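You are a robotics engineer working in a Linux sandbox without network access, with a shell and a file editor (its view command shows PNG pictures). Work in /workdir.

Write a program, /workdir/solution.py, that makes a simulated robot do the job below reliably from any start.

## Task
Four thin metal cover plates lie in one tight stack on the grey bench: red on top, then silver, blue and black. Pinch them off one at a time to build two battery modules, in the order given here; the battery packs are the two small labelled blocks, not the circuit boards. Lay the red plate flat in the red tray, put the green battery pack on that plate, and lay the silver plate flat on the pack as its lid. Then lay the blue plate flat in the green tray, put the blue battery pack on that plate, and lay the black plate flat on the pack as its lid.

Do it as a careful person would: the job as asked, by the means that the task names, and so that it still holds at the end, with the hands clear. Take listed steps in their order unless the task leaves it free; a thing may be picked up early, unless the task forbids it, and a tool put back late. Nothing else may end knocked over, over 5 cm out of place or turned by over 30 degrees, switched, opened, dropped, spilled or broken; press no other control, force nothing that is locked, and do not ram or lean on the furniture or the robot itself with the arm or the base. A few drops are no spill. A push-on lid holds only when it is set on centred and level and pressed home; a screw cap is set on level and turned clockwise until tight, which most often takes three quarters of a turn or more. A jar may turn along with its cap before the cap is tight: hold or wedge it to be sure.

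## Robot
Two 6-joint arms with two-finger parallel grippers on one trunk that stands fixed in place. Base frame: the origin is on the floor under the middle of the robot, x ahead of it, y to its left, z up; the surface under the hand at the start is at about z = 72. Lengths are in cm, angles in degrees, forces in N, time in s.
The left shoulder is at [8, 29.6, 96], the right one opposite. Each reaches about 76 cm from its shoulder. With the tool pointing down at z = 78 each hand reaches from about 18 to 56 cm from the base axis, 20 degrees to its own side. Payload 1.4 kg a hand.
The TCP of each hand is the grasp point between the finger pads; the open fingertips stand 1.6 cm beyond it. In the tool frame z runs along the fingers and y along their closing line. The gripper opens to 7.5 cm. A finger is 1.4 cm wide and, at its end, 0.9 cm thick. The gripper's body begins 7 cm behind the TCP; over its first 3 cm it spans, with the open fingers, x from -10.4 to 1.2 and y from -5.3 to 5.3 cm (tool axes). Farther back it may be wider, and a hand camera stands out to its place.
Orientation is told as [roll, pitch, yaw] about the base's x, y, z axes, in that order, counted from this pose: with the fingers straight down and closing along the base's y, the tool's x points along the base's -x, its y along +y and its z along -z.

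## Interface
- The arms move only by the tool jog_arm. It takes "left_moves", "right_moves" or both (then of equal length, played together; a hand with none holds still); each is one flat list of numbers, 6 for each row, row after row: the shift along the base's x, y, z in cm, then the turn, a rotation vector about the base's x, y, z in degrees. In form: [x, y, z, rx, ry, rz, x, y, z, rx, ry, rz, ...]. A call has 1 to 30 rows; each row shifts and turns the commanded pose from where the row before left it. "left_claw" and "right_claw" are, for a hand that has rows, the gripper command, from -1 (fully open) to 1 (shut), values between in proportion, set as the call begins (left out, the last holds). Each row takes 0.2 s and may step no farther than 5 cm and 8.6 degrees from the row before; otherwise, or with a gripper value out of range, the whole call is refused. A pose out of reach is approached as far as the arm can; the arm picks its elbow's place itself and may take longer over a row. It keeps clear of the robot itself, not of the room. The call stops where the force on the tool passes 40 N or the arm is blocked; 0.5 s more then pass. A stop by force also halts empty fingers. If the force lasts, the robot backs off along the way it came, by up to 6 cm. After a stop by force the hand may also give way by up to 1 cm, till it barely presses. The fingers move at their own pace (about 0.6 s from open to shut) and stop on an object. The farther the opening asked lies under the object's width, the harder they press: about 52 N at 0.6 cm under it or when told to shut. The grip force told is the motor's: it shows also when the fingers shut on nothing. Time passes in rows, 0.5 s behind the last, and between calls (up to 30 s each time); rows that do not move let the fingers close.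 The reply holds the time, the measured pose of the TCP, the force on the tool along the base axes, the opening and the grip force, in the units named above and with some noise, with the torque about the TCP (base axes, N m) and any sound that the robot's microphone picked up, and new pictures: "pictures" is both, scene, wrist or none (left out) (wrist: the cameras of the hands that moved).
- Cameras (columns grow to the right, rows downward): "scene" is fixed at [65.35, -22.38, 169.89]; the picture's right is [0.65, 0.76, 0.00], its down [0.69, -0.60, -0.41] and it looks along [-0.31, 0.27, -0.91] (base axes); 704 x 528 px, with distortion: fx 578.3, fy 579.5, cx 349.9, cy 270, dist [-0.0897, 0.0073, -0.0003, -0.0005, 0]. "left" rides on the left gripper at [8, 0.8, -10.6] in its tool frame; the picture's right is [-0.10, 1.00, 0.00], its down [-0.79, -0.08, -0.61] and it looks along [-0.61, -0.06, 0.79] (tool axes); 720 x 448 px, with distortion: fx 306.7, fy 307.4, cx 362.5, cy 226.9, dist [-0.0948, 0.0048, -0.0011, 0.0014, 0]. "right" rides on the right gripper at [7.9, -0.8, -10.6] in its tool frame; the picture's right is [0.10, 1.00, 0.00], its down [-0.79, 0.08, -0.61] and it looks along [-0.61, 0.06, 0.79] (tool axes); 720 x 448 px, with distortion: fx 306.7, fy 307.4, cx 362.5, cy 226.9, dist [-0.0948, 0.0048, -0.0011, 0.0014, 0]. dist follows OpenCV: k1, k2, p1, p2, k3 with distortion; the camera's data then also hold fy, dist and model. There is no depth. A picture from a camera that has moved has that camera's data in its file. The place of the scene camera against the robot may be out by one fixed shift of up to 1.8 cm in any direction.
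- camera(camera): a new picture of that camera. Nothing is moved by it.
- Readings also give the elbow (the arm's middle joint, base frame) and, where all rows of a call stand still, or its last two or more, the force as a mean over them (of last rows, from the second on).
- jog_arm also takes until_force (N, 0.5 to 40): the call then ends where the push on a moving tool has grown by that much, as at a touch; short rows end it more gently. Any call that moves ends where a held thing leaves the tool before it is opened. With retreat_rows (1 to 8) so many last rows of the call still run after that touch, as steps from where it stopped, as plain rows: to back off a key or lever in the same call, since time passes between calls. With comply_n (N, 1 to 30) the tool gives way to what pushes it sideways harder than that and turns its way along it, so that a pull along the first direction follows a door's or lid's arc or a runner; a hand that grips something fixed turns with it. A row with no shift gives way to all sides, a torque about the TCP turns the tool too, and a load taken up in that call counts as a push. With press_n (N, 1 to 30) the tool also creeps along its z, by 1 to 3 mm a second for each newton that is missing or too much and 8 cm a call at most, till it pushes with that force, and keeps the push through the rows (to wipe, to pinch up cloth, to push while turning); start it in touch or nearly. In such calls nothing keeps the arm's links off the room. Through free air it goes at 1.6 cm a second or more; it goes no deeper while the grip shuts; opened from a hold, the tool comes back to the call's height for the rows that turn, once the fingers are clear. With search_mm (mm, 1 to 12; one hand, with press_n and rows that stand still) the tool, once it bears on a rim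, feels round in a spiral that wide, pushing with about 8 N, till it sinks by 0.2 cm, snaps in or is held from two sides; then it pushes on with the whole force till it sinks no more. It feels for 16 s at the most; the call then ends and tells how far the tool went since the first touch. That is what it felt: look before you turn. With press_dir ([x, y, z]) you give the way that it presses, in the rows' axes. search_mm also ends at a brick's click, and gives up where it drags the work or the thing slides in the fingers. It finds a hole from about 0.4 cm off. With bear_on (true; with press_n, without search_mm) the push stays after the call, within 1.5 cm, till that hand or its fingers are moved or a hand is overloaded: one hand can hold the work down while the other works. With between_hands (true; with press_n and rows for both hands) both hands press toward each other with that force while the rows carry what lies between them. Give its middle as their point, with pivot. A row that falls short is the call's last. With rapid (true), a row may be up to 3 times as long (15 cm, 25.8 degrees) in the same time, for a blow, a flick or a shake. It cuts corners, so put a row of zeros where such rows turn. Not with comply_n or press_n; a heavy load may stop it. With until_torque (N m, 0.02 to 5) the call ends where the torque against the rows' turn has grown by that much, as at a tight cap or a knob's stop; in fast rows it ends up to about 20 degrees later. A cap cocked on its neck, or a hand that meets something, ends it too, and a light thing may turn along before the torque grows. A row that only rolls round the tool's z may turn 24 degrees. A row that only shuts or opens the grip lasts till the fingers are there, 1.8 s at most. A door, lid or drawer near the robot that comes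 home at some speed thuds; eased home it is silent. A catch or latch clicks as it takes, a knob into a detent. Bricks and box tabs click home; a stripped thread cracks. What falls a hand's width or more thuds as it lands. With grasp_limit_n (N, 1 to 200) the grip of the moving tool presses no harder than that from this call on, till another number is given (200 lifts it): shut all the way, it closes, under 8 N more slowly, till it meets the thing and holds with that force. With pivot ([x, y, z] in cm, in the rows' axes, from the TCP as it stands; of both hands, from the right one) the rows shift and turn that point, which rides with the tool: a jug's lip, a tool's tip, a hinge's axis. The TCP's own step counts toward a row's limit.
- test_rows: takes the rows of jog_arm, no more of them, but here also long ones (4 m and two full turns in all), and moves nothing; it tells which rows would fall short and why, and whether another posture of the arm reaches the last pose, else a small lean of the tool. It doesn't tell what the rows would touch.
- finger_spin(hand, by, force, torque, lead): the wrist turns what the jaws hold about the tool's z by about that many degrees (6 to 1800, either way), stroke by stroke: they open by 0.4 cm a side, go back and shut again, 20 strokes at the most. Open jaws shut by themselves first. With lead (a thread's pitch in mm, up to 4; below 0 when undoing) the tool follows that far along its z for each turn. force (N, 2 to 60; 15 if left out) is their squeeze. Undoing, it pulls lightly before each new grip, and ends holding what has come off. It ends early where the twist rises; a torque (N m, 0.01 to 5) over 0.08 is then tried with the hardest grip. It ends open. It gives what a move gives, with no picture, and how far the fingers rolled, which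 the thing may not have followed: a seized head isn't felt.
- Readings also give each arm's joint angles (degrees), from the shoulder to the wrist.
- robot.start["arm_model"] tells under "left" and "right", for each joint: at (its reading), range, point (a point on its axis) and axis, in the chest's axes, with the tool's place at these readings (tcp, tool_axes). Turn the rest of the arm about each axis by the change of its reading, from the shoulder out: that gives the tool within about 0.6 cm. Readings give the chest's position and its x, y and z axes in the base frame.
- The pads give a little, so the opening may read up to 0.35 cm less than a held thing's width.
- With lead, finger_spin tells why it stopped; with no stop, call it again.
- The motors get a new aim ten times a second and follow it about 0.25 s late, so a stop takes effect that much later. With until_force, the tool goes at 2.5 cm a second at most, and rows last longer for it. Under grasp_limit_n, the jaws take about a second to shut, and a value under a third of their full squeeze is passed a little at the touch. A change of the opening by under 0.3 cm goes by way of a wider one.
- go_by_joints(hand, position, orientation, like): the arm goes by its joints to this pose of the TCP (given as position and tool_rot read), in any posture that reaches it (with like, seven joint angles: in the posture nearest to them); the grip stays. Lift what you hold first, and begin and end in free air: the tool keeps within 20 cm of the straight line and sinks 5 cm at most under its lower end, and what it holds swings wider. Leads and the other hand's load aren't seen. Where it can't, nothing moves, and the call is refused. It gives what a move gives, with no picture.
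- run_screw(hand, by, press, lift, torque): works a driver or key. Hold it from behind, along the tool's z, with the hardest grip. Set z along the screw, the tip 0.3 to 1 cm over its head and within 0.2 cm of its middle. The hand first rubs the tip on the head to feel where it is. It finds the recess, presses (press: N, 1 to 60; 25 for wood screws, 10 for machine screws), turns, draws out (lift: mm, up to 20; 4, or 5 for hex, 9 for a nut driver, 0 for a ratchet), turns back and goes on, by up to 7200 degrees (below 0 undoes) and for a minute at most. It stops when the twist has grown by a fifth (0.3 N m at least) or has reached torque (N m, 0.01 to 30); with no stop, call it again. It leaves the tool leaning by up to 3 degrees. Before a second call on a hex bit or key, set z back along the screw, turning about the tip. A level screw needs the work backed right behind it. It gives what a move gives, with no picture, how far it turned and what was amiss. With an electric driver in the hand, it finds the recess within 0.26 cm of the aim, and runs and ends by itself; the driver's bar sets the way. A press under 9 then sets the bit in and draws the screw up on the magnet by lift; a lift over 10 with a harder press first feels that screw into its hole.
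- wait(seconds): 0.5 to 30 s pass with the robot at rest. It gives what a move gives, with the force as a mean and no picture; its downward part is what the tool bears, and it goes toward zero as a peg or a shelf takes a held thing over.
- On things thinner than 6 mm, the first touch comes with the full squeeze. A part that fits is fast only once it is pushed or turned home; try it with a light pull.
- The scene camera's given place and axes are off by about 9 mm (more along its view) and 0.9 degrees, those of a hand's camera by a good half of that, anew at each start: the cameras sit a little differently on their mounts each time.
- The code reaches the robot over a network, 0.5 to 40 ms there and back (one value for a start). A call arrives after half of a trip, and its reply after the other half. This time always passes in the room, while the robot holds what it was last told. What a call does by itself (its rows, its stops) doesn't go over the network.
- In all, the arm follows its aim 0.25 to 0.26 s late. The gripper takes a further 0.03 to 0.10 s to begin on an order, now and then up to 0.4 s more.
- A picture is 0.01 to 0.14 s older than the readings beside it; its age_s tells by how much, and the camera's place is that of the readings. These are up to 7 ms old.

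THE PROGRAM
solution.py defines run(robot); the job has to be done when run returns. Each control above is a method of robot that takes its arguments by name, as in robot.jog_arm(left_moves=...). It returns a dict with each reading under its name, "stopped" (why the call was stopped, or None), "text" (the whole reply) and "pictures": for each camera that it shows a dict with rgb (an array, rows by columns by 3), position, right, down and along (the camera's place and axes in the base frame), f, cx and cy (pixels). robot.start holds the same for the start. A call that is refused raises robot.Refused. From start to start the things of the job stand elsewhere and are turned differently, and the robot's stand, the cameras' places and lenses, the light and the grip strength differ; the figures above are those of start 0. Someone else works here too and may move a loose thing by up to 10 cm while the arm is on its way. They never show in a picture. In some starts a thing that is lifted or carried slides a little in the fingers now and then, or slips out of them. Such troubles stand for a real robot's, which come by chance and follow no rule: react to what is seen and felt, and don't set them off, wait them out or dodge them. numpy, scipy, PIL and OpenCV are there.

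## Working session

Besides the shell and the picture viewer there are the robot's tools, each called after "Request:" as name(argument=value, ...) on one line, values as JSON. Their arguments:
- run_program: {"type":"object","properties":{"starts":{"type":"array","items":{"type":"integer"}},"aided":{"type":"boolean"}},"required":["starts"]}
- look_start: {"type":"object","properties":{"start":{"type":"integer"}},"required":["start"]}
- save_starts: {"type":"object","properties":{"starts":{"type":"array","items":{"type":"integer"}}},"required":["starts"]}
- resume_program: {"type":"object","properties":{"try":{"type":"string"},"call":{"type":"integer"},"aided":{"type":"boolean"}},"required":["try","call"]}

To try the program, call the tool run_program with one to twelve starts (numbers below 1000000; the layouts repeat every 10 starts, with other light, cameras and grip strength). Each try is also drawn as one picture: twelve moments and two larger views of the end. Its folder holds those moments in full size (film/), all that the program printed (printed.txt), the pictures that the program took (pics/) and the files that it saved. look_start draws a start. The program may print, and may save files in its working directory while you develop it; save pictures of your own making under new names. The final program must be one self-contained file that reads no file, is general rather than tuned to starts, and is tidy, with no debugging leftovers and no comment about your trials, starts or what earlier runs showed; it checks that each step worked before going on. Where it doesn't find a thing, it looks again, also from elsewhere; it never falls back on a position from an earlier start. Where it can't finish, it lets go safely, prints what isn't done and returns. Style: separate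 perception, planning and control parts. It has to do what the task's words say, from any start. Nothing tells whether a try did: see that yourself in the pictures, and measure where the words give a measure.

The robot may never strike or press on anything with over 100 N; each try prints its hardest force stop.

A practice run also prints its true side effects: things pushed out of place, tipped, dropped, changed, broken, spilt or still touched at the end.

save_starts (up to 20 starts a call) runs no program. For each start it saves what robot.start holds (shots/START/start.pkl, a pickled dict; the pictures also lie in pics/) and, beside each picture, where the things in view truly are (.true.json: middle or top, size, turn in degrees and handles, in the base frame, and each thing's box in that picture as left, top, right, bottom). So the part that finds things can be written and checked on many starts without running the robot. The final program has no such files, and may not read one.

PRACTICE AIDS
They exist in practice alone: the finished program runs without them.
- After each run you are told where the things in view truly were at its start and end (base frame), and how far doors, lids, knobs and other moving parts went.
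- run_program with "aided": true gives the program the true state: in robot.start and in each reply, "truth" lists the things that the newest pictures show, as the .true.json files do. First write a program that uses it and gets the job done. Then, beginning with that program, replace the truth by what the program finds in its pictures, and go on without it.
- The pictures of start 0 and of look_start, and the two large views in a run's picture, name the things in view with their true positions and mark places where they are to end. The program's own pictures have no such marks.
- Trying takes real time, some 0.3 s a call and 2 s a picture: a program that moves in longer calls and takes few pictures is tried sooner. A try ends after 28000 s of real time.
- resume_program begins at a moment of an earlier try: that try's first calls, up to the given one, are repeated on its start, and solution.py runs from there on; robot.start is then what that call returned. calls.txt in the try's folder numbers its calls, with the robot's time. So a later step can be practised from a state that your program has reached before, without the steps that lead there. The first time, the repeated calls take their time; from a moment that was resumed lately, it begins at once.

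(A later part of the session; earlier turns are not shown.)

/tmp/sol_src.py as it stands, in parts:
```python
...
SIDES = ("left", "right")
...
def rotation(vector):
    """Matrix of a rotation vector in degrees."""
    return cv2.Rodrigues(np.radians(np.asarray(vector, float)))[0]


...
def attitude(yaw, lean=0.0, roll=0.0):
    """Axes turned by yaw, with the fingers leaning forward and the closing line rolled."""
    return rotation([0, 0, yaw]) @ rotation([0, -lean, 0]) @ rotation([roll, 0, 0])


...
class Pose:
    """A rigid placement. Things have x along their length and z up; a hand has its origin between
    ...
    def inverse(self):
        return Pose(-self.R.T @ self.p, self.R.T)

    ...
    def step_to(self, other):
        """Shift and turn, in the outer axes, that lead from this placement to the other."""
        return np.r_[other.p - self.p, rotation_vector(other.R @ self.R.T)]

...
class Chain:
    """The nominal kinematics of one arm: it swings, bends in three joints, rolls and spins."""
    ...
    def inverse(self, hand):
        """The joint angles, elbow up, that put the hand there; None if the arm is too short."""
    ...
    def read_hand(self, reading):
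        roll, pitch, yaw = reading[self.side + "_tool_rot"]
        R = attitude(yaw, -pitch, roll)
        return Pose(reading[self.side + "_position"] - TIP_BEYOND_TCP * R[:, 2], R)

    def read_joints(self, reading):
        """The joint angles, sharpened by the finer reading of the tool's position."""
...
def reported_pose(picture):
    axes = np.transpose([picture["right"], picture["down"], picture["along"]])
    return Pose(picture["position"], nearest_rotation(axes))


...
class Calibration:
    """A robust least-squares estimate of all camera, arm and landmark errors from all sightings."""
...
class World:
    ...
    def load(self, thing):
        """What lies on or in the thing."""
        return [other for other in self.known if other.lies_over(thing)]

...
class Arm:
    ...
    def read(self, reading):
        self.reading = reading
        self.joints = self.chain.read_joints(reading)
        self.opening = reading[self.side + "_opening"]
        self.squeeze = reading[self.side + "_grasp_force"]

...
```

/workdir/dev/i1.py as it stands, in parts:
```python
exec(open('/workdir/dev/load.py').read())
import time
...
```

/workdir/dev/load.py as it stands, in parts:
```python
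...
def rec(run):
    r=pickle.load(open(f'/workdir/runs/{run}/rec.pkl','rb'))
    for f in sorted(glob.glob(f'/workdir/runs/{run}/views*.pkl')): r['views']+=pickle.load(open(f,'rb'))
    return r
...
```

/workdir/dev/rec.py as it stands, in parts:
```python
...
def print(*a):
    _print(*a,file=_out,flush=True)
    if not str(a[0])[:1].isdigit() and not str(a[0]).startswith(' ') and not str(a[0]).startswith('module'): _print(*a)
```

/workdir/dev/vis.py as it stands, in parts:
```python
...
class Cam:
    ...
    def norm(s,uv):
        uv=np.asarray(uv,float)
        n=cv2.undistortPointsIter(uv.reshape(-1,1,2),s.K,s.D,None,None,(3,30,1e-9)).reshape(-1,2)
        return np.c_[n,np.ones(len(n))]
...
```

View /workdir/pics/a.png

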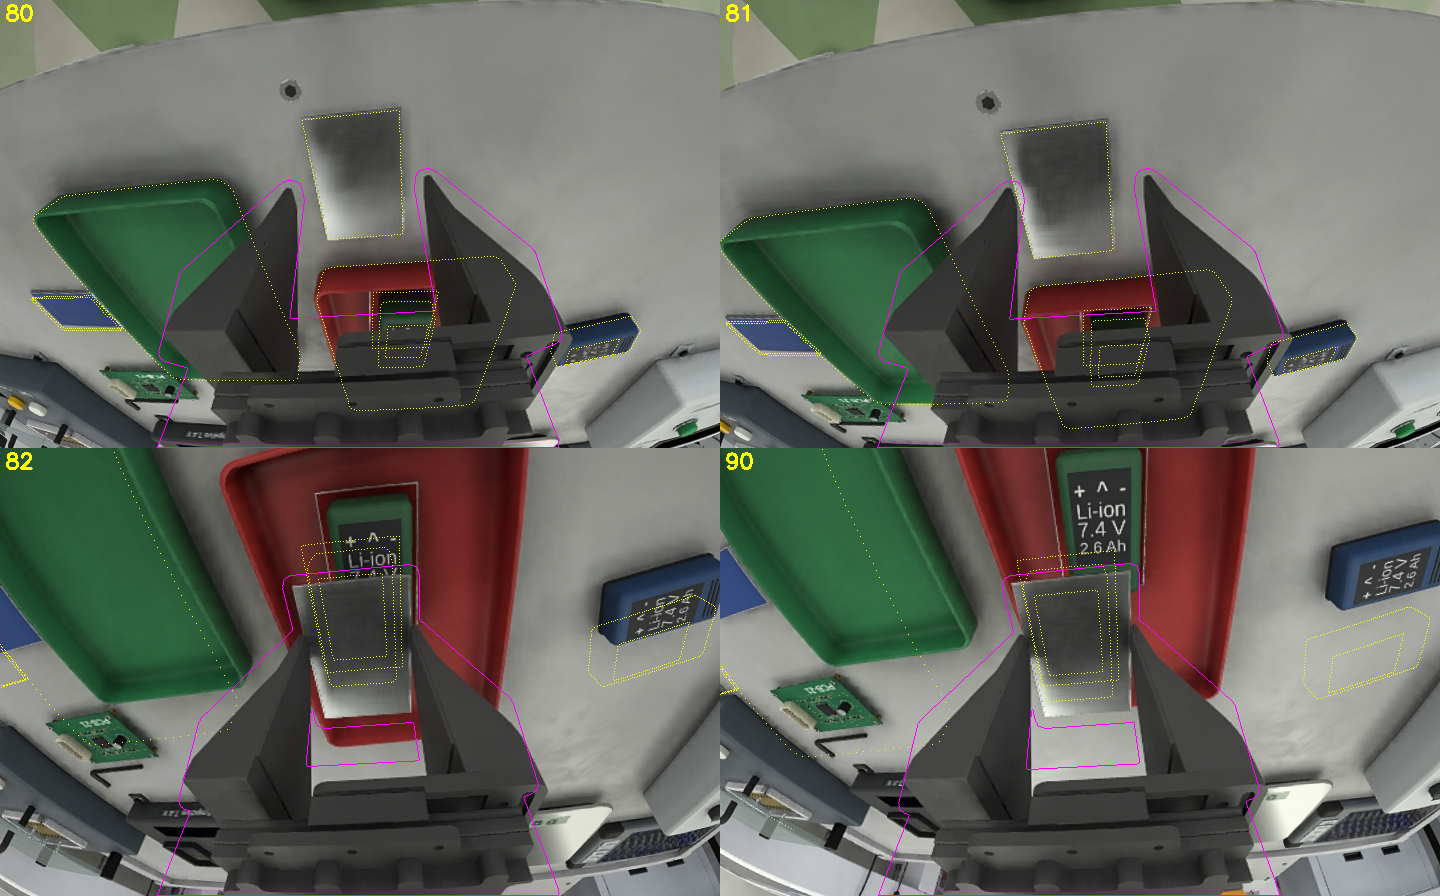

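```bash
cd /workdir && cat > dev/m1.py <<'E'
exec(open('/workdir/dev/load.py').read())
for run in sys.argv[1:]:
    r=rec(run); C=Calibration(r['start']); ds=[]
    for i,V in enumerate(r['views']):
        if V['cam']=='scene': continue
        m=C.models[V['cam']]
        o=[e[2] for e in r['log'][:V['n']] if e[0]!='camera'][-1]
        d=(m.chain.read_hand(o)@m.nominal_mount).step_to(reported_pose(V['pic']))
        ds.append((np.linalg.norm(d[:3]),np.linalg.norm(d[3:]),i))
    ds=np.array(ds); big=ds[(ds[:,0]>.15)|(ds[:,1]>.35)]
    print(run,len(ds),'median',np.median(ds[:,:2],0),'p90',np.percentile(ds[:,:2],90,axis=0),'big',len(big),' '.join('v%d:%.2f/%.2f'%(b[2],b[0],b[1]) for b in big[:12]))
E
python3 dev/m1.py $(ls runs | grep '^01[5-9]\|^020'); python3 - <<'E'
exec(open('/workdir/dev/load.py').read())
r=rec('020_start47')
for i in list(range(362,371))+list(range(414,422)):
    n,k,o=r['log'][i-1]
    if n=='camera': print(i,o); continue
    print(i,o['time_s'],o['left_joint angles'],o['left_contact_force'],o['left_wrist_torque'], np.reshape(k['left_moves'],(-1,6))[:,0])
print(r['log'][418][2]['text'])
print(r['start']['chest position'])
E
```

```text
015_start0 48 median [0.09 0.06] p90 [0.12 0.12] big 2 v34:0.15/0.11 v37:0.16/0.12
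362 675.4 [36.2, 42.5, 0.0, 94.8, 48.7, 88.9, 35.3] [-0.1, -0.8, -2.8] [-0.02, -0.04, 0.01] [-0.03 -0.01 -0.02 -0.03 -0.03 -0.02 -0.01 -0.01  0.  ]
363 676.6 [36.2, 42.2, 0.0, 94.0, 49.5, 88.9, 35.3] [2.5, -0.2, -2.1] [0.0, 0.0, -0.03] [-0.05  0.12  0.12]
364 678.1 [36.2, 40.8, 0.0, 94.3, 51.2, 89.0, 35.2] [1.2, -0.6, -2.9] [-0.08, -0.03, 0.04] [-0.36 -0.08 -0.07 -0.03  0.  ]
365 680.7 [25.6, 73.4, 0.0, 36.4, 76.8, 89.1, 19.7] [13.4, -6.1, -2.0] [0.04, 0.09, 0.0] [0.   1.25 2.1  2.85 3.21 2.4  1.46 0.66 0.2  0.  ]
366 {'stopped': None, 'text': 'taken', 'taken': '', 'truth': [{'name': 'aluminium plate', 'centre': [46.0, 7.9, 72.5], 'size': [8.0, 5.0, 0.2], 'yaw': -5.0, 'tilt': 0, 'foot_top_z': [72.4, 72.6]}, {'name': 'red rework tray', 'centre': [49.6, 8.7, 73.2], 'size': [20.0, 13.0, 2.5], 'yaw': 0.0, 'tilt': 0, 'foot_top_z': [72.0, 74.5]}, {'name': 'battery pack', 'centre': [45.9, 8.0, 73.7], 'size': [3.8, 7.0, 2.2], 'yaw': 85.0, 'tilt': 0, 'foot_top_z': [72.6, 74.8]}, {'name': 'aluminium plate', 'centre': [48.6, 6.9, 77.1], 'size': [8.0, 5.0, 0.2], 'yaw': -5.0, 'tilt': 3, 'foot_top_z': [76.7, 77.5]}, {'name': 'aluminium plate', 'centre': [44.0, -22.0, 72.3], 'size': [8.0, 5.0, 0.2], 'yaw': -90.0, 'tilt': 0, 'foot_top_z': [72.2, 72.4]}, {'name': 'green pass tray', 'centre': [42.0, -8.0, 73.2], 'size': [20.0, 13.0, 2.5], 'yaw': 0.0, 'tilt': 0, 'foot_top_z': [72.0, 74.5]}, {'name': 'battery pack', 'centre': [50.3, 25.2, 73.1], 'size': [3.8, 7.0, 2.2], 'yaw': -169.0, 'tilt': 0, 'foot_top_z': [72.0, 74.2]}, {'name': 'aluminium plate', 'centre': [44.0, -22.0, 72.1], 'size': [8.0, 5.0, 0.2], 'yaw': -90.0, 'tilt': 0, 'foot_top_z': [72.0, 72.2]}, {'name': 'circuit board', 'centre': [58.0, -22.0, 72.9], 'size': [10.0, 7.0, 1.9], 'yaw': -86.0, 'tilt': 0, 'foot_top_z': [72.0, 73.8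]}, {'name': 'flash button', 'centre': [59.2, -44.0, 77.2], 'handles': [[59.2, -44.0, 77.7]], 'moves': 'slides', 'axis': [0.0, 0.0, -1.0], 'now': -0.0, 'shut_open': [0.0, 0.4]}, {'name': 'test button', 'centre': [59.2, -39.0, 77.2], 'handles': [[59.2, -39.0, 77.7]], 'moves': 'slides', 'axis': [0.0, 0.0, -1.0], 'now': -0.0, 'shut_open': [0.0, 0.4]}, {'name': 'kitchen scale tare button', 'centre': [80.4, 18.5, 73.9], 'handles': [[80.4, 18.5, 74.1]], 'moves': 'slides', 'axis': [0.0, 0.0, -1.0], 'now': -0.0, 'shut_open': [0.0, 0.2]}, {'name': 'circuit board', 'centre': [82.0, 5.0, 72.9], 'size': [10.0, 7.0, 1.8], 'yaw': 3.0, 'tilt': 0, 'foot_top_z': [72.0, 73.8]}, {'name': 'hex key', 'centre': [65.5, -26.0, 72.2], 'size': [9.5, 3.6, 0.5], 'yaw': -85.0, 'tilt': 0, 'foot_top_z': [72.0, 72.5], 'handles': [[63.9, -25.2, 72.2]]}, {'name': 'inspect button', 'centre': [65.0, 42.0, 78.7], 'handles': [[65.0, 42.0, 79.2]], 'moves': 'slides', 'axis': [0.0, 0.0, -1.0], 'now': -0.0, 'shut_open': [0.0, 0.4]}, {'name': 'tester lid clamp', 'centre': [67.1, -56.8, 81.7], 'handles': [[67.5, -56.8, 82.3]], 'moves': 'turns', 'axis': [0.0, 0.0, 1.0], 'pivot': [67.5, -56.8, 80.3], 'now': 90.0, 'shut_open': [0.0, 90.0]}]}
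367 682.4 [25.5, 72.6, 0.0, 37.6, 76.4, 89.2, 19.4] [2.5, -0.7, -2.3] [0.02, 0.02, 0.04] [-0.29  0.14  0.14]
368 684.1 [25.6, 73.2, 0.0, 34.0, 80.0, 89.1, 19.5] [8.7, -2.8, -0.7] [0.02, 0.0, -0.07] [-0.25 -0.01 -0.05 -0.06 -0.03  0.  ]
369 686.7 [36.1, 41.1, 0.0, 96.2, 47.6, 88.8, 35.2] [-4.2, 4.3, 0.1] [-0.07, -0.05, -0.03] [-0.52 -0.54 -0.93 -2.27 -3.13 -2.64 -1.97 -1.09 -0.45  0.  ]
370 689.5 [36.3, 47.0, 0.0, 96.2, 43.6, 88.7, 35.3] [-4.5, 4.0, 2.1] [0.0, 0.04, -0.02] [-0.28  0.08  0.04 -0.29 -0.01 -0.02 -0.02 -0.02 -0.01 -0.01  0.  ]
414 759.6 [36.1, 42.9, 0.0, 94.1, 49.2, 88.7, 35.4] [0.2, 0.2, -2.8] [0.02, 0.01, 0.03] [-0.1  -0.   -0.01 -0.01 -0.01 -0.01 -0.   -0.    0.  ]
415 762.2 [25.4, 76.6, 0.0, 31.4, 80.8, 89.1, 19.9] [13.5, -6.2, -2.3] [0.0, 0.12, 0.05] [-0.02  1.27  2.19  2.85  3.25  2.38  1.42  0.57  0.17  0.  ]
416 {'stopped': None, 'text': 'taken', 'taken': '', 'truth': [{'name': 'aluminium plate', 'centre': [46.0, 7.9, 72.5], 'size': [8.0, 5.0, 0.2], 'yaw': -5.0, 'tilt': 0, 'foot_top_z': [72.4, 72.6]}, {'name': 'red rework tray', 'centre': [49.6, 8.7, 73.2], 'size': [20.0, 13.0, 2.5], 'yaw': 0.0, 'tilt': 0, 'foot_top_z': [72.0, 74.5]}, {'name': 'battery pack', 'centre': [45.9, 8.0, 73.7], 'size': [3.8, 7.0, 2.2], 'yaw': 85.0, 'tilt': 0, 'foot_top_z': [72.6, 74.8]}, {'name': 'aluminium plate', 'centre': [50.2, 6.3, 78.8], 'size': [8.0, 5.0, 0.2], 'yaw': -4.0, 'tilt': 7, 'foot_top_z': [78.1, 79.4]}, {'name': 'aluminium plate', 'centre': [44.0, -22.0, 72.3], 'size': [8.0, 5.0, 0.2], 'yaw': -90.0, 'tilt': 0, 'foot_top_z': [72.2, 72.4]}, {'name': 'green pass tray', 'centre': [42.0, -8.0, 73.2], 'size': [20.0, 13.0, 2.5], 'yaw': 0.0, 'tilt': 0, 'foot_top_z': [72.0, 74.5]}, {'name': 'battery pack', 'centre': [50.3, 25.2, 73.1], 'size': [3.8, 7.0, 2.2], 'yaw':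 -169.0, 'tilt': 0, 'foot_top_z': [72.0, 74.2]}, {'name': 'aluminium plate', 'centre': [44.0, -22.0, 72.1], 'size': [8.0, 5.0, 0.2], 'yaw': -90.0, 'tilt': 0, 'foot_top_z': [72.0, 72.2]}, {'name': 'circuit board', 'centre': [58.0, -22.0, 72.9], 'size': [10.0, 7.0, 1.9], 'yaw': -86.0, 'tilt': 0, 'foot_top_z': [72.0, 73.8]}, {'name': 'flash button', 'centre': [59.2, -44.0, 77.2], 'handles': [[59.2, -44.0, 77.7]], 'moves': 'slides', 'axis': [0.0, 0.0, -1.0], 'now': -0.0, 'shut_open': [0.0, 0.4]}, {'name': 'kitchen scale tare button', 'centre': [80.4, 18.5, 73.9], 'handles': [[80.4, 18.5, 74.1]], 'moves': 'slides', 'axis': [0.0, 0.0, -1.0], 'now': -0.0, 'shut_open': [0.0, 0.2]}, {'name': 'test button', 'centre': [59.2, -39.0, 77.2], 'handles': [[59.2, -39.0, 77.7]], 'moves': 'slides', 'axis': [0.0, 0.0, -1.0], 'now': -0.0, 'shut_open': [0.0, 0.4]}, {'name': 'circuit board', 'centre': [82.0, 5.0, 72.9], 'size': [10.0, 7.0, 1.8], 'yaw': 3.0, 'tilt': 0, 'foot_top_z': [72.0, 73.8]}, {'name': 'hex key', 'centre': [65.5, -26.0, 72.2], 'size': [9.5, 3.6, 0.5], 'yaw': -85.0, 'tilt': 0, 'foot_top_z': [72.0, 72.5], 'handles': [[63.9, -25.2, 72.2]]}, {'name': 'inspect button', 'centre': [65.0, 42.0, 78.7], 'handles': [[65.0, 42.0, 79.2]], 'moves': 'slides', 'axis': [0.0, 0.0, -1.0], 'now': -0.0, 'shut_open': [0.0, 0.4]}, {'name': 'tester lid clamp', 'centre': [67.1, -56.8, 81.7], 'handles': [[67.5, -56.8, 82.3]], 'moves': 'turns', 'axis': [0.0, 0.0, 1.0], 'pivot': [67.5, -56.8, 80.3], 'now': 90.0, 'shut_open': [0.0, 90.0]}]}
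417 763.8 [25.3, 75.2, 0.0, 33.3, 78.4, 89.2, 19.7] [6.8, -3.5, -0.6] [-0.05, 0.01, 0.02] [-0.76  0.15  0.15]
418 765.8 [25.4, 76.6, 0.0, 28.4, 84.7, 89.2, 19.7] [7.4, -3.7, -2.3] [0.0, 0.08, -0.02] [ 0.04 -0.12 -0.23 -0.12 -0.09 -0.03  0.  ]
419 768.8 [36.1, 38.9, 0.0, 96.9, 46.0, 88.5, 35.4] [-5.8, 5.4, 0.7] [-0.06, -0.05, 0.03] [-0.63 -0.45 -1.69 -3.   -3.08 -2.45 -1.58 -0.56  0.  ]
420 769.7 [36.1, 40.0, 0.0, 96.7, 47.2, 88.4, 35.4] [-4.8, 4.5, 0.8] [-0.01, -0.02, 0.0] [0.]
421 775.4 [29.1, 55.9, 0.0, 49.4, 79.8, 90.6, -81.4] [-5.5, 2.3, -0.3] [0.02, -0.03, 0.03] [-0.33  0.27  0.44  0.62  0.8   0.96  1.11  1.23  0.66  0.66  0.68  0.68  0.69  0.69  0.66  0.66  1.23  1.11  0.95  0.78  0.61  0.43  0.25  0.08  0.  ]
time_s: 768.8
left_position: [32.98, 6.61, 79.33]
left_tool_rot: [-0.1, 2.4, -0.7]
left_contact_force: [-5.8, 5.4, 0.7]
left_wrist_torque: [-0.06, -0.05, 0.03]
left_opening: 4.9
left_grasp_force: 21.6
left_joint angles: [36.1, 38.9, 0.0, 96.9, 46.0, 88.5, 35.4]
left_elbow: [20.95, 18.93, 116.4]
right_position: [29.62, -48.47, 92.12]
right_tool_rot: [-1.9, -1.4, -33.1]
right_contact_force: [-0.3, -0.2, 0.2]
right_wrist_torque: [0.04, 0.0, 0.01]
right_opening: 7.5
right_grasp_force: 0.0
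right_joint angles: [-36.5, 15.5, 0.0, 100.2, 62.8, 91.9, -3.3]
right_elbow: [13.33, -35.38, 121.39]
left joints allow a turn about the tool's z of: [160.0, -80.0]
chest position: [-0.03, -0.0, 96.02]
chest axes: [[1.0, 0.0, 0.0], [0.0, 1.0, 0.0], [0.0, 0.0, 1.0]]
stops so far: 1
stopped in row 9 (left hand): the arm was blocked; the commanded pose is now the measured one
[-0.03, -0.0, 96.02]Traceback (most recent call last):
  File "/workdir/dev/m1.py", line 3, in <module>
    r=rec(run); C=Calibration(r['start']); ds=[]
  File "<string>", line 18, in rec
FileNotFoundError: [Errno 2] No such file or directory: '/workdir/runs/015_start1/rec.pkl'
```

```bash
cd /workdir && python3 dev/m1.py $(ls runs/*/rec.pkl | cut -d/ -f2 | grep '^01[6-9]\|^020'); python3 - <<'E'
exec(open('/workdir/dev/load.py').read())
r=rec('020_start47')
for i in (81,82,89,90): print(i,r['views'][i]['n'],{k:v for k,v in r['views'][i]['pic'].items() if k in('position','age_s','along')},r['views'][i]['pose'],r['views'][i]['hand'])
print(r['start']['arm_model']['left'])
E
```

```text
016_start1 51 median [0.16 0.14] p90 [0.19 0.18] big 29 v6:0.18/0.17 v7:0.16/0.08 v11:0.16/0.13 v12:0.20/0.15 v13:0.16/0.13 v17:0.17/0.17 v18:0.17/0.20 v20:0.17/0.14 v26:0.17/0.12 v27:0.16/0.16 v28:0.17/0.15 v29:0.18/0.12
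016_start5 27 median [0.1  0.08] p90 [0.2  0.12] big 11 v6:0.18/0.02 v7:0.17/0.10 v11:0.17/0.09 v12:0.18/0.09 v13:0.19/0.09 v14:0.18/0.09 v22:0.19/0.08 v23:0.18/0.05 v24:0.20/0.06 v25:0.20/0.06 v27:0.23/0.05
016_start7 43 median [0.11 0.15] p90 [0.15 0.19] big 6 v6:0.15/0.18 v11:0.16/0.20 v13:0.15/0.19 v16:0.19/0.18 v26:0.16/0.24 v40:0.16/0.15
016_start8 49 median [0.09 0.08] p90 [0.15 0.12] big 4 v8:0.18/0.10 v11:0.15/0.08 v13:0.16/0.05 v49:0.16/0.09
017_start10 42 median [0.09 0.1 ] p90 [0.19 0.18] big 12 v6:0.16/0.17 v11:0.19/0.18 v13:0.17/0.12 v17:0.16/0.17 v18:0.17/0.10 v19:0.17/0.11 v20:0.19/0.11 v22:0.21/0.13 v31:0.21/0.18 v37:0.16/0.12 v41:0.18/0.19 v46:0.20/0.10
017_start11 52 median [0.17 0.12] p90 [0.19 0.15] big 40 v6:0.16/0.19 v7:0.16/0.04 v12:0.16/0.11 v13:0.18/0.12 v14:0.17/0.13 v16:0.21/0.18 v17:0.19/0.09 v18:0.15/0.14 v19:0.19/0.09 v20:0.18/0.11 v21:0.18/0.13 v22:0.17/0.09
017_start12 116 median [0.08 0.11] p90 [0.17 0.18] big 27 v6:0.19/0.19 v11:0.18/0.18 v13:0.18/0.20 v14:0.18/0.18 v16:0.17/0.15 v17:0.17/0.19 v18:0.18/0.13 v51:0.16/0.19 v53:0.17/0.17 v54:0.16/0.17 v56:0.15/0.12 v57:0.16/0.17
017_start5 169 median [0.15 0.07] p90 [0.19 0.11] big 81 v6:0.19/0.05 v7:0.16/0.09 v11:0.17/0.11 v12:0.16/0.07 v13:0.19/0.07 v14:0.19/0.02 v58:0.17/0.09 v59:0.19/0.07 v60:0.17/0.04 v65:0.23/0.05 v66:0.22/0.01 v67:0.22/0.06
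018_start30 48 median [0.08 0.13] p90 [0.14 0.2 ] big 3 v12:0.15/0.18 v22:0.17/0.20 v23:0.16/0.13
018_start31 47 median [0.14 0.14] p90 [0.17 0.18] big 14 v6:0.16/0.18 v11:0.18/0.17 v14:0.17/0.11 v16:0.18/0.14 v22:0.15/0.18 v23:0.19/0.12 v24:0.18/0.13 v28:0.17/0.18 v31:0.16/0.18 v34:0.15/0.16 v35:0.15/0.14 v36:0.17/0.18
018_start32 47 median [0.12 0.07] p90 [0.17 0.11] big 11 v14:0.17/0.11 v26:0.16/0.10 v27:0.18/0.11 v33:0.18/0.07 v34:0.18/0.01 v35:0.15/0.07 v41:0.17/0.02 v42:0.16/0.07 v43:0.18/0.05 v44:0.16/0.08 v45:0.17/0.05
018_start33 45 median [0.12 0.07] p90 [0.17 0.11] big 13 v6:0.17/0.11 v13:0.18/0.10 v14:0.16/0.15 v22:0.15/0.11 v23:0.17/0.11 v24:0.17/0.09 v25:0.18/0.09 v29:0.19/0.11 v39:0.15/0.07 v40:0.17/0.05 v41:0.15/0.05 v42:0.18/0.04
018_start35 55 median [0.12 0.09] p90 [0.21 0.12] big 24 v6:0.18/0.10 v11:0.16/0.08 v12:0.17/0.12 v14:0.18/0.08 v16:0.24/0.15 v27:0.16/0.12 v28:0.17/0.08 v29:0.16/0.08 v30:0.19/0.05 v33:0.19/0.16 v34:0.21/0.14 v35:0.19/0.06
018_start38 81 median [0.07 0.06] p90 [0.17 0.09] big 13 v6:0.18/0.05 v8:0.18/0.09 v10:0.15/0.06 v11:0.16/0.09 v12:0.17/0.03 v13:0.18/0.08 v14:0.18/0.04 v15:0.18/0.08 v16:0.17/0.05 v17:0.21/0.03 v27:0.16/0.06 v28:0.17/0.08
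019_start40 103 median [0.12 0.11] p90 [0.17 0.16] big 23 v6:0.15/0.11 v7:0.17/0.11 v12:0.16/0.17 v23:0.17/0.13 v24:0.17/0.09 v27:0.22/0.15 v29:0.15/0.17 v33:0.19/0.11 v45:0.19/0.11 v46:0.16/0.09 v57:0.16/0.16 v60:0.17/0.14
019_start41 128 median [0.06 0.07] p90 [0.16 0.1 ] big 16 v6:0.16/0.03 v7:0.15/0.10 v11:0.17/0.07 v12:0.20/0.04 v13:0.17/0.05 v14:0.16/0.11 v17:0.17/0.05 v18:0.18/0.05 v19:0.16/0.06 v28:0.16/0.05 v29:0.18/0.08 v30:0.19/0.04
019_start46 49 median [0.11 0.07] p90 [0.19 0.1 ] big 15 v6:0.21/0.06 v8:0.16/0.06 v11:0.17/0.05 v12:0.18/0.06 v13:0.20/0.09 v14:0.18/0.06 v22:0.19/0.07 v23:0.17/0.08 v25:0.18/0.05 v28:0.20/0.09 v30:0.17/0.05 v31:0.19/0.11
019_start48 76 median [0.06 0.11] p90 [0.15 0.18] big 7 v6:0.15/0.18 v8:0.17/0.18 v57:0.15/0.19 v60:0.16/0.09 v71:0.15/0.15 v73:0.15/0.15 v75:0.15/0.21
020_start44 132 median [0.06 0.1 ] p90 [0.1  0.14] big 2 v48:0.15/0.11 v134:0.16/0.12
020_start47 146 median [0.05 0.09] p90 [0.1  0.15] big 2 v6:0.15/0.10 v16:0.20/0.16
020_start49 132 median [0.06 0.07] p90 [0.14 0.12] big 4 v6:0.17/0.12 v16:0.16/0.09 v32:0.18/0.10 v55:0.17/0.04
81 358 {'position': array([25.59,  7.64, 86.72]), 'along': array([ 0.52,  0.  , -0.85]), 'age_s': 0.021} [ 24.9    7.06  85.69 111.51  99.7   36.5 ] [32.43  6.62 72.99  2.54  0.27 -0.03]
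82 366 {'position': array([39.62,  9.99, 88.93]), 'along': array([ 0.51, -0.09, -0.86]), 'age_s': 0.021} [ 38.9    9.63  87.96 113.96  94.43  32.1 ] [46.23  8.02 75.24  0.28  0.61 -5.13]
89 409 {'position': array([25.64,  7.59, 86.68]), 'along': array([ 0.52,  0.01, -0.85]), 'age_s': 0.049} [ 24.95   7.02  85.65 111.46  99.97  36.34] [32.45  6.6  73.03  2.52  0.49  0.13]
90 416 {'position': array([39.78, 10.07, 88.9 ]), 'along': array([ 0.48, -0.07, -0.87]), 'age_s': 0.022} [ 38.94   9.76  87.73 115.28  96.09  31.4 ] [45.9   8.43 74.87  1.08  2.52 -4.63]
{'at': [14.68, 11.08, 0.0, 95.91, 73.42, 90.35, 14.55], 'range': [[-148.0, 173.0], [-88.0, 118.0], [0.0, 0.0], [2.0, 175.0], [-88.0, 88.0], [2.0, 178.0], [-118.0, 118.0]], 'point': [[6.0, 30.0, -4.09], [7.93, 29.49, 0.0], [7.93, 29.49, 0.0], [12.84, 28.21, 25.91], [37.2, 21.82, 24.49], [40.97, 20.84, 17.06], [37.13, 21.87, 13.56]], 'axis': [[0.0, 0.0, -1.0], [0.2534, 0.9674, 0.0], [0.0, 0.0, 0.0], [0.2534, 0.9674, 0.0], [0.2534, 0.9674, 0.0], [0.9673, -0.2534, -0.0072], [0.0054, -0.0077, 1.0]], 'slides': [False, False, False, False, False, False, False], 'tcp': [32.66, 21.98, 0.48], 'tool_axes': [[-1.0, 0.0022, 0.0054], [0.0022, 1.0, 0.0077], [-0.0054, 0.0077, -1.0]]}
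```

```bash
cd /workdir && cat > dev/m2.py <<'E'
exec(open('/workdir/dev/load.py').read())
rows=[]
for run in sys.argv[1:]:
    r=rec(run); ch={s:Chain(r['start'],s) for s in SIDES}; cmd={s:ch[s].read_hand(r['start'])@Chain.TOOL_IN_HAND for s in SIDES}
    for i,(n,k,o) in enumerate(r['log'],1):
        if n=='camera': continue
        if n=='go_by_joints':
            a=k['orientation']; cmd[k['hand']]=Pose(k['position'],attitude(a[2],-a[1],a[0])@Chain.TOOL_IN_HAND.R); continue
        s='left' if 'left_moves' in k else 'right'
        J=[ch[s].inverse(cmd[s]@Chain.TOOL_IN_HAND.inverse)]
        for m in np.reshape(k[s+'_moves'],(-1,6)):
            cmd[s]=Pose(cmd[s].p+m[:3],rotation(m[3:])@cmd[s].R); J.append(ch[s].inverse(cmd[s]@Chain.TOOL_IN_HAND.inverse))
        j=ch[s].read_joints(o)
        if o['stopped'] or 'out of reach' in o['text']: cmd[s]=ch[s].read_hand(o)@Chain.TOOL_IN_HAND
        if any(x is None for x in J): continue
        J=np.array(J); sp=np.abs(np.diff(J,axis=0)).max(0)
        rows.append((run,i,s,len(J)-1,j-J[-1],sp,J[0],J[-1],np.linalg.norm(o[s+'_contact_force']),o['stopped']))
pickle.dump(rows,open('/tmp/m2.pkl','wb'))
big=[x for x in rows if x[3]>4 and np.abs(x[4][1:4]).max()>2.0]
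print(len(rows),len(big))
for x in big[:70]: print(x[0],x[1],x[2][0],x[3],'err',x[4][:4],'speed',x[5][:4],'elbow %.0f>%.0f'%(x[6][2],x[7][2]),'F %.0f'%x[8],(x[9] or '')[30:60])
E
python3 dev/m2.py $(ls runs/*/rec.pkl | cut -d/ -f2 | grep '^01[6-9]\|^020')
```

```text
6837 267
016_start1 58 r 19 err [-38.48 -11.84  24.91 -11.9 ] speed [ 4.21  5.98 11.76  5.66] elbow 102>57 F 6  the held thing left the tool;
016_start1 199 r 7 err [-0.29 -2.16  1.57 -0.51] speed [0.43 0.63 1.48 0.7 ] elbow 44>46 F 3 
016_start1 214 r 8 err [-0.02 -0.07  2.49 -0.69] speed [0.13 0.46 1.08 1.6 ] elbow 41>37 F 2 
016_start1 218 r 5 err [-0.46 -1.78 -0.11  2.45] speed [0.16 0.51 0.09 0.91] elbow 110>110 F 8 
016_start1 267 r 18 err [-0.21  1.43 -2.12  1.  ] speed [5.47 2.77 2.5  0.53] elbow 71>98 F 4 
016_start5 111 r 21 err [-6.84  4.65 -7.56  3.44] speed [ 3.72  5.22 10.2   4.97] elbow 102>53 F 0 : the held thing left the tool
016_start8 25 r 30 err [ 0.15 -2.18  3.26 -1.83] speed [1.   1.22 2.02 0.83] elbow 66>32 F 9 
016_start8 99 r 5 err [-0.18 -1.41  2.03 -0.89] speed [0.07 0.65 0.63 0.93] elbow 57>56 F 7 
016_start8 105 r 8 err [-0.02  0.11  2.22 -1.57] speed [0.26 0.72 0.42 1.39] elbow 56>55 F 3 
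016_start8 266 r 23 err [-0.4   1.2  -2.88  1.51] speed [5.33 3.58 4.65 1.37] elbow 101>34 F 3 
017_start12 100 l 10 err [-0.12 -2.02 -0.2   1.78] speed [0.09 2.66 0.29 1.72] elbow 102>102 F 7 
017_start12 101 l 10 err [-0.18 -2.06 -0.22  1.85] speed [0.1  2.66 0.3  1.85] elbow 102>102 F 10 
017_start12 102 l 10 err [-0.15 -2.1  -0.33  2.1 ] speed [0.12 2.66 0.31 1.99] elbow 102>102 F 11 
017_start12 103 l 10 err [-0.16 -2.11 -0.46  2.3 ] speed [0.13 2.66 0.33 2.16] elbow 102>102 F 9 
017_start12 104 l 10 err [-0.23 -2.25 -0.36  2.24] speed [0.14 2.66 0.38 2.35] elbow 102>102 F 8 
017_start12 105 l 10 err [-0.2  -2.31 -0.39  2.37] speed [0.16 2.66 0.4  2.5 ] elbow 102>102 F 11 
017_start12 106 l 10 err [-0.2  -2.33 -0.51  2.59] speed [0.18 2.77 0.43 2.67] elbow 102>102 F 11 
017_start12 107 l 10 err [-0.29 -2.37 -0.61  2.8 ] speed [0.19 2.91 0.48 2.86] elbow 102>102 F 11 
017_start12 108 l 10 err [-0.33 -2.4  -0.72  3.01] speed [0.22 3.04 0.53 3.06] elbow 102>102 F 11 
017_start12 109 l 10 err [-0.34 -2.57 -0.55  2.87] speed [0.25 3.16 0.6  3.28] elbow 102>103 F 11 
017_start12 110 l 10 err [-0.3  -2.54 -0.76  3.18] speed [0.28 3.3  0.64 3.46] elbow 103>103 F 11 
017_start12 111 l 10 err [-0.33 -2.68 -0.65  3.14] speed [0.3  3.43 0.71 3.68] elbow 103>103 F 12 
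017_start12 112 l 10 err [-0.33 -2.76 -0.67  3.25] speed [0.33 3.56 0.75 3.86] elbow 103>103 F 11 
017_start12 113 l 10 err [-0.35 -2.91 -0.47  3.03] speed [0.35 3.7  0.79 4.05] elbow 103>103 F 12 
017_start12 114 l 10 err [-0.33 -2.95 -0.5   3.13] speed [0.37 3.85 0.8  4.19] elbow 103>103 F 13 
017_start12 115 l 10 err [-0.32 -2.98 -0.66  3.42] speed [0.39 3.99 0.81 4.33] elbow 103>103 F 12 
017_start12 170 l 7 err [-0.36 -2.59  3.74 -1.89] speed [ 2.18  3.22 10.64  8.53] elbow 73>32 F 8 
017_start12 453 r 12 err [-0.07  0.58 -2.06  1.44] speed [1.96 2.87 4.03 1.11] elbow 73>44 F 8 
017_start12 463 r 8 err [ 0.1   2.35 -1.19  0.82] speed [0.37 0.87 2.08 1.87] elbow 77>73 F 4 
017_start12 465 r 6 err [ 0.26  2.04 -0.29  0.01] speed [0.13 0.73 1.67 1.19] elbow 73>70 F 3 
017_start12 470 r 6 err [ 0.08  2.09 -1.29  0.88] speed [0.04 0.68 1.99 1.48] elbow 73>70 F 3 
017_start12 474 r 10 err [-0.08  0.82 -2.46  1.42] speed [0.9  2.91 3.84 1.31] elbow 64>40 F 7 
017_start12 571 r 8 err [ 0.09  2.4  -0.95  0.48] speed [0.1  0.86 1.45 1.29] elbow 77>74 F 3 
017_start12 573 r 6 err [ 0.04  2.37 -1.03  0.79] speed [0.07 0.69 1.5  1.16] elbow 74>71 F 3 
017_start12 574 r 5 err [-0.18  2.2  -1.51  1.13] speed [1.51 3.76 5.67 3.41] elbow 71>76 F 7 
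017_start12 607 r 9 err [ 0.15  2.33 -0.05 -1.39] speed [0.22 1.   1.69 1.53] elbow 86>83 F 1  the held thing left the tool;
017_start12 614 r 6 err [-0.31 -1.79  3.01 -1.95] speed [2.03 6.03 8.9  2.73] elbow 61>33 F 4 
017_start5 175 l 5 err [ 0.15 -1.99 -0.78  2.62] speed [0.06 0.53 0.2  0.84] elbow 100>100 F 9 
017_start5 353 r 19 err [-22.02   2.97  -4.18   1.82] speed [ 3.77  5.21 10.15  4.95] elbow 102>55 F 1 : the held thing left the tool
017_start5 373 r 13 err [ 0.    1.48 -2.47  1.27] speed [1.82 1.41 1.41 0.69] elbow 38>49 F 5 
017_start5 430 r 8 err [-0.54 -0.18 -2.22  2.  ] speed [0.44 0.79 1.02 1.53] elbow 65>69 F 4 
017_start5 432 r 7 err [-0.53 -0.14 -2.41  2.45] speed [0.36 0.58 1.51 1.41] elbow 69>70 F 2 
017_start5 438 r 9 err [-0.62  2.17 -3.08  1.87] speed [1.42 3.11 2.17 1.52] elbow 55>65 F 2 
017_start5 441 r 10 err [-0.28  1.12 -3.89  2.58] speed [0.92 3.13 3.93 2.15] elbow 65>39 F 7 
017_start5 595 r 25 err [-0.61  1.89 -2.93  1.47] speed [0.49 1.54 0.91 1.26] elbow 59>46 F 4 
017_start5 598 r 11 err [-0.72  2.51 -3.8   2.64] speed [0.6  1.03 3.41 2.36] elbow 46>65 F 5 
017_start5 612 r 14 err [-0.65  2.66 -3.43  2.13] speed [1.4  1.61 0.85 0.83] elbow 59>66 F 6 
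017_start5 615 r 5 err [-0.5   0.92 -2.94  2.09] speed [0.4  3.66 2.26 3.03] elbow 66>68 F 3 
017_start5 656 r 19 err [ 0.08  1.78 -2.32  1.93] speed [2.56 1.54 3.11 1.63] elbow 62>99 F 5 
017_start5 659 r 5 err [ 0.    1.58 -2.25  2.05] speed [0.14 2.75 4.65 2.25] elbow 99>110 F 5 
017_start5 662 r 8 err [-0.16  0.2  -1.91  2.04] speed [0.05 2.36 1.55 1.73] elbow 110>112 F 1 
017_start5 665 r 8 err [-0.13  0.04 -2.03  2.34] speed [0.16 1.27 1.15 1.31] elbow 112>112 F 2 
017_start5 671 r 10 err [-0.27 -0.13 -1.95  2.27] speed [0.16 1.55 1.94 3.1 ] elbow 109>114 F 2 
017_start5 683 r 10 err [-0.03  0.25 -1.68  2.  ] speed [0.14 2.83 1.85 2.08] elbow 116>116 F 2 
017_start5 686 r 10 err [-0.    0.34 -1.83  2.23] speed [0.14 2.83 2.06 2.34] elbow 116>116 F 6 
017_start5 694 r 8 err [-0.06  0.18 -2.29  2.37] speed [0.04 1.67 1.15 1.81] elbow 110>114 F 3 
017_start5 697 r 9 err [-0.1   0.06 -2.02  2.31] speed [0.09 1.07 1.5  1.64] elbow 114>113 F 2 
017_start5 702 r 9 err [-0.09 -0.04 -2.17  2.43] speed [0.05 1.56 1.8  3.35] elbow 111>115 F 1 
017_start5 712 r 10 err [ 0.1  -0.03 -1.49  2.05] speed [0.07 2.87 2.17 2.53] elbow 119>119 F 4 
017_start5 721 r 8 err [ 0.25  0.13 -2.19  2.16] speed [0.12 1.14 1.11 1.87] elbow 111>115 F 2 
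017_start5 724 r 9 err [ 0.14  0.09 -1.99  2.27] speed [0.25 1.02 1.45 1.52] elbow 115>115 F 2 
017_start5 729 r 9 err [ 0.17 -0.2  -2.02  2.44] speed [0.09 1.56 1.61 3.25] elbow 112>115 F 1 
017_start5 743 r 11 err [ 0.22  0.19 -2.26  2.25] speed [0.08 1.8  1.3  1.68] elbow 116>116 F 2 
017_start5 744 r 5 err [ 0.2   0.08 -2.08  2.04] speed [0.09 0.91 1.46 1.33] elbow 116>116 F 1 
017_start5 755 r 8 err [ 0.16  0.22 -2.45  2.27] speed [0.15 2.31 1.56 1.64] elbow 113>115 F 2 
017_start5 758 r 8 err [ 0.15  0.19 -2.09  2.48] speed [0.19 1.33 1.35 1.34] elbow 115>114 F 2 
017_start5 763 r 9 err [ 0.11  0.16 -2.22  2.58] speed [0.08 1.56 1.97 3.33] elbow 111>116 F 2 
017_start5 770 r 10 err [ 0.09 -0.14 -1.61  2.04] speed [0.22 2.89 8.37 8.86] elbow 113>119 F 6 
017_start5 772 r 10 err [ 0.27 -0.23 -1.65  2.3 ] speed [0.17 2.89 2.33 2.85] elbow 120>120 F 5 
017_start5 775 r 10 err [ 0.3   0.09 -1.83  2.11] speed [0.26 2.89 2.34 2.88] elbow 120>120 F 4 
```

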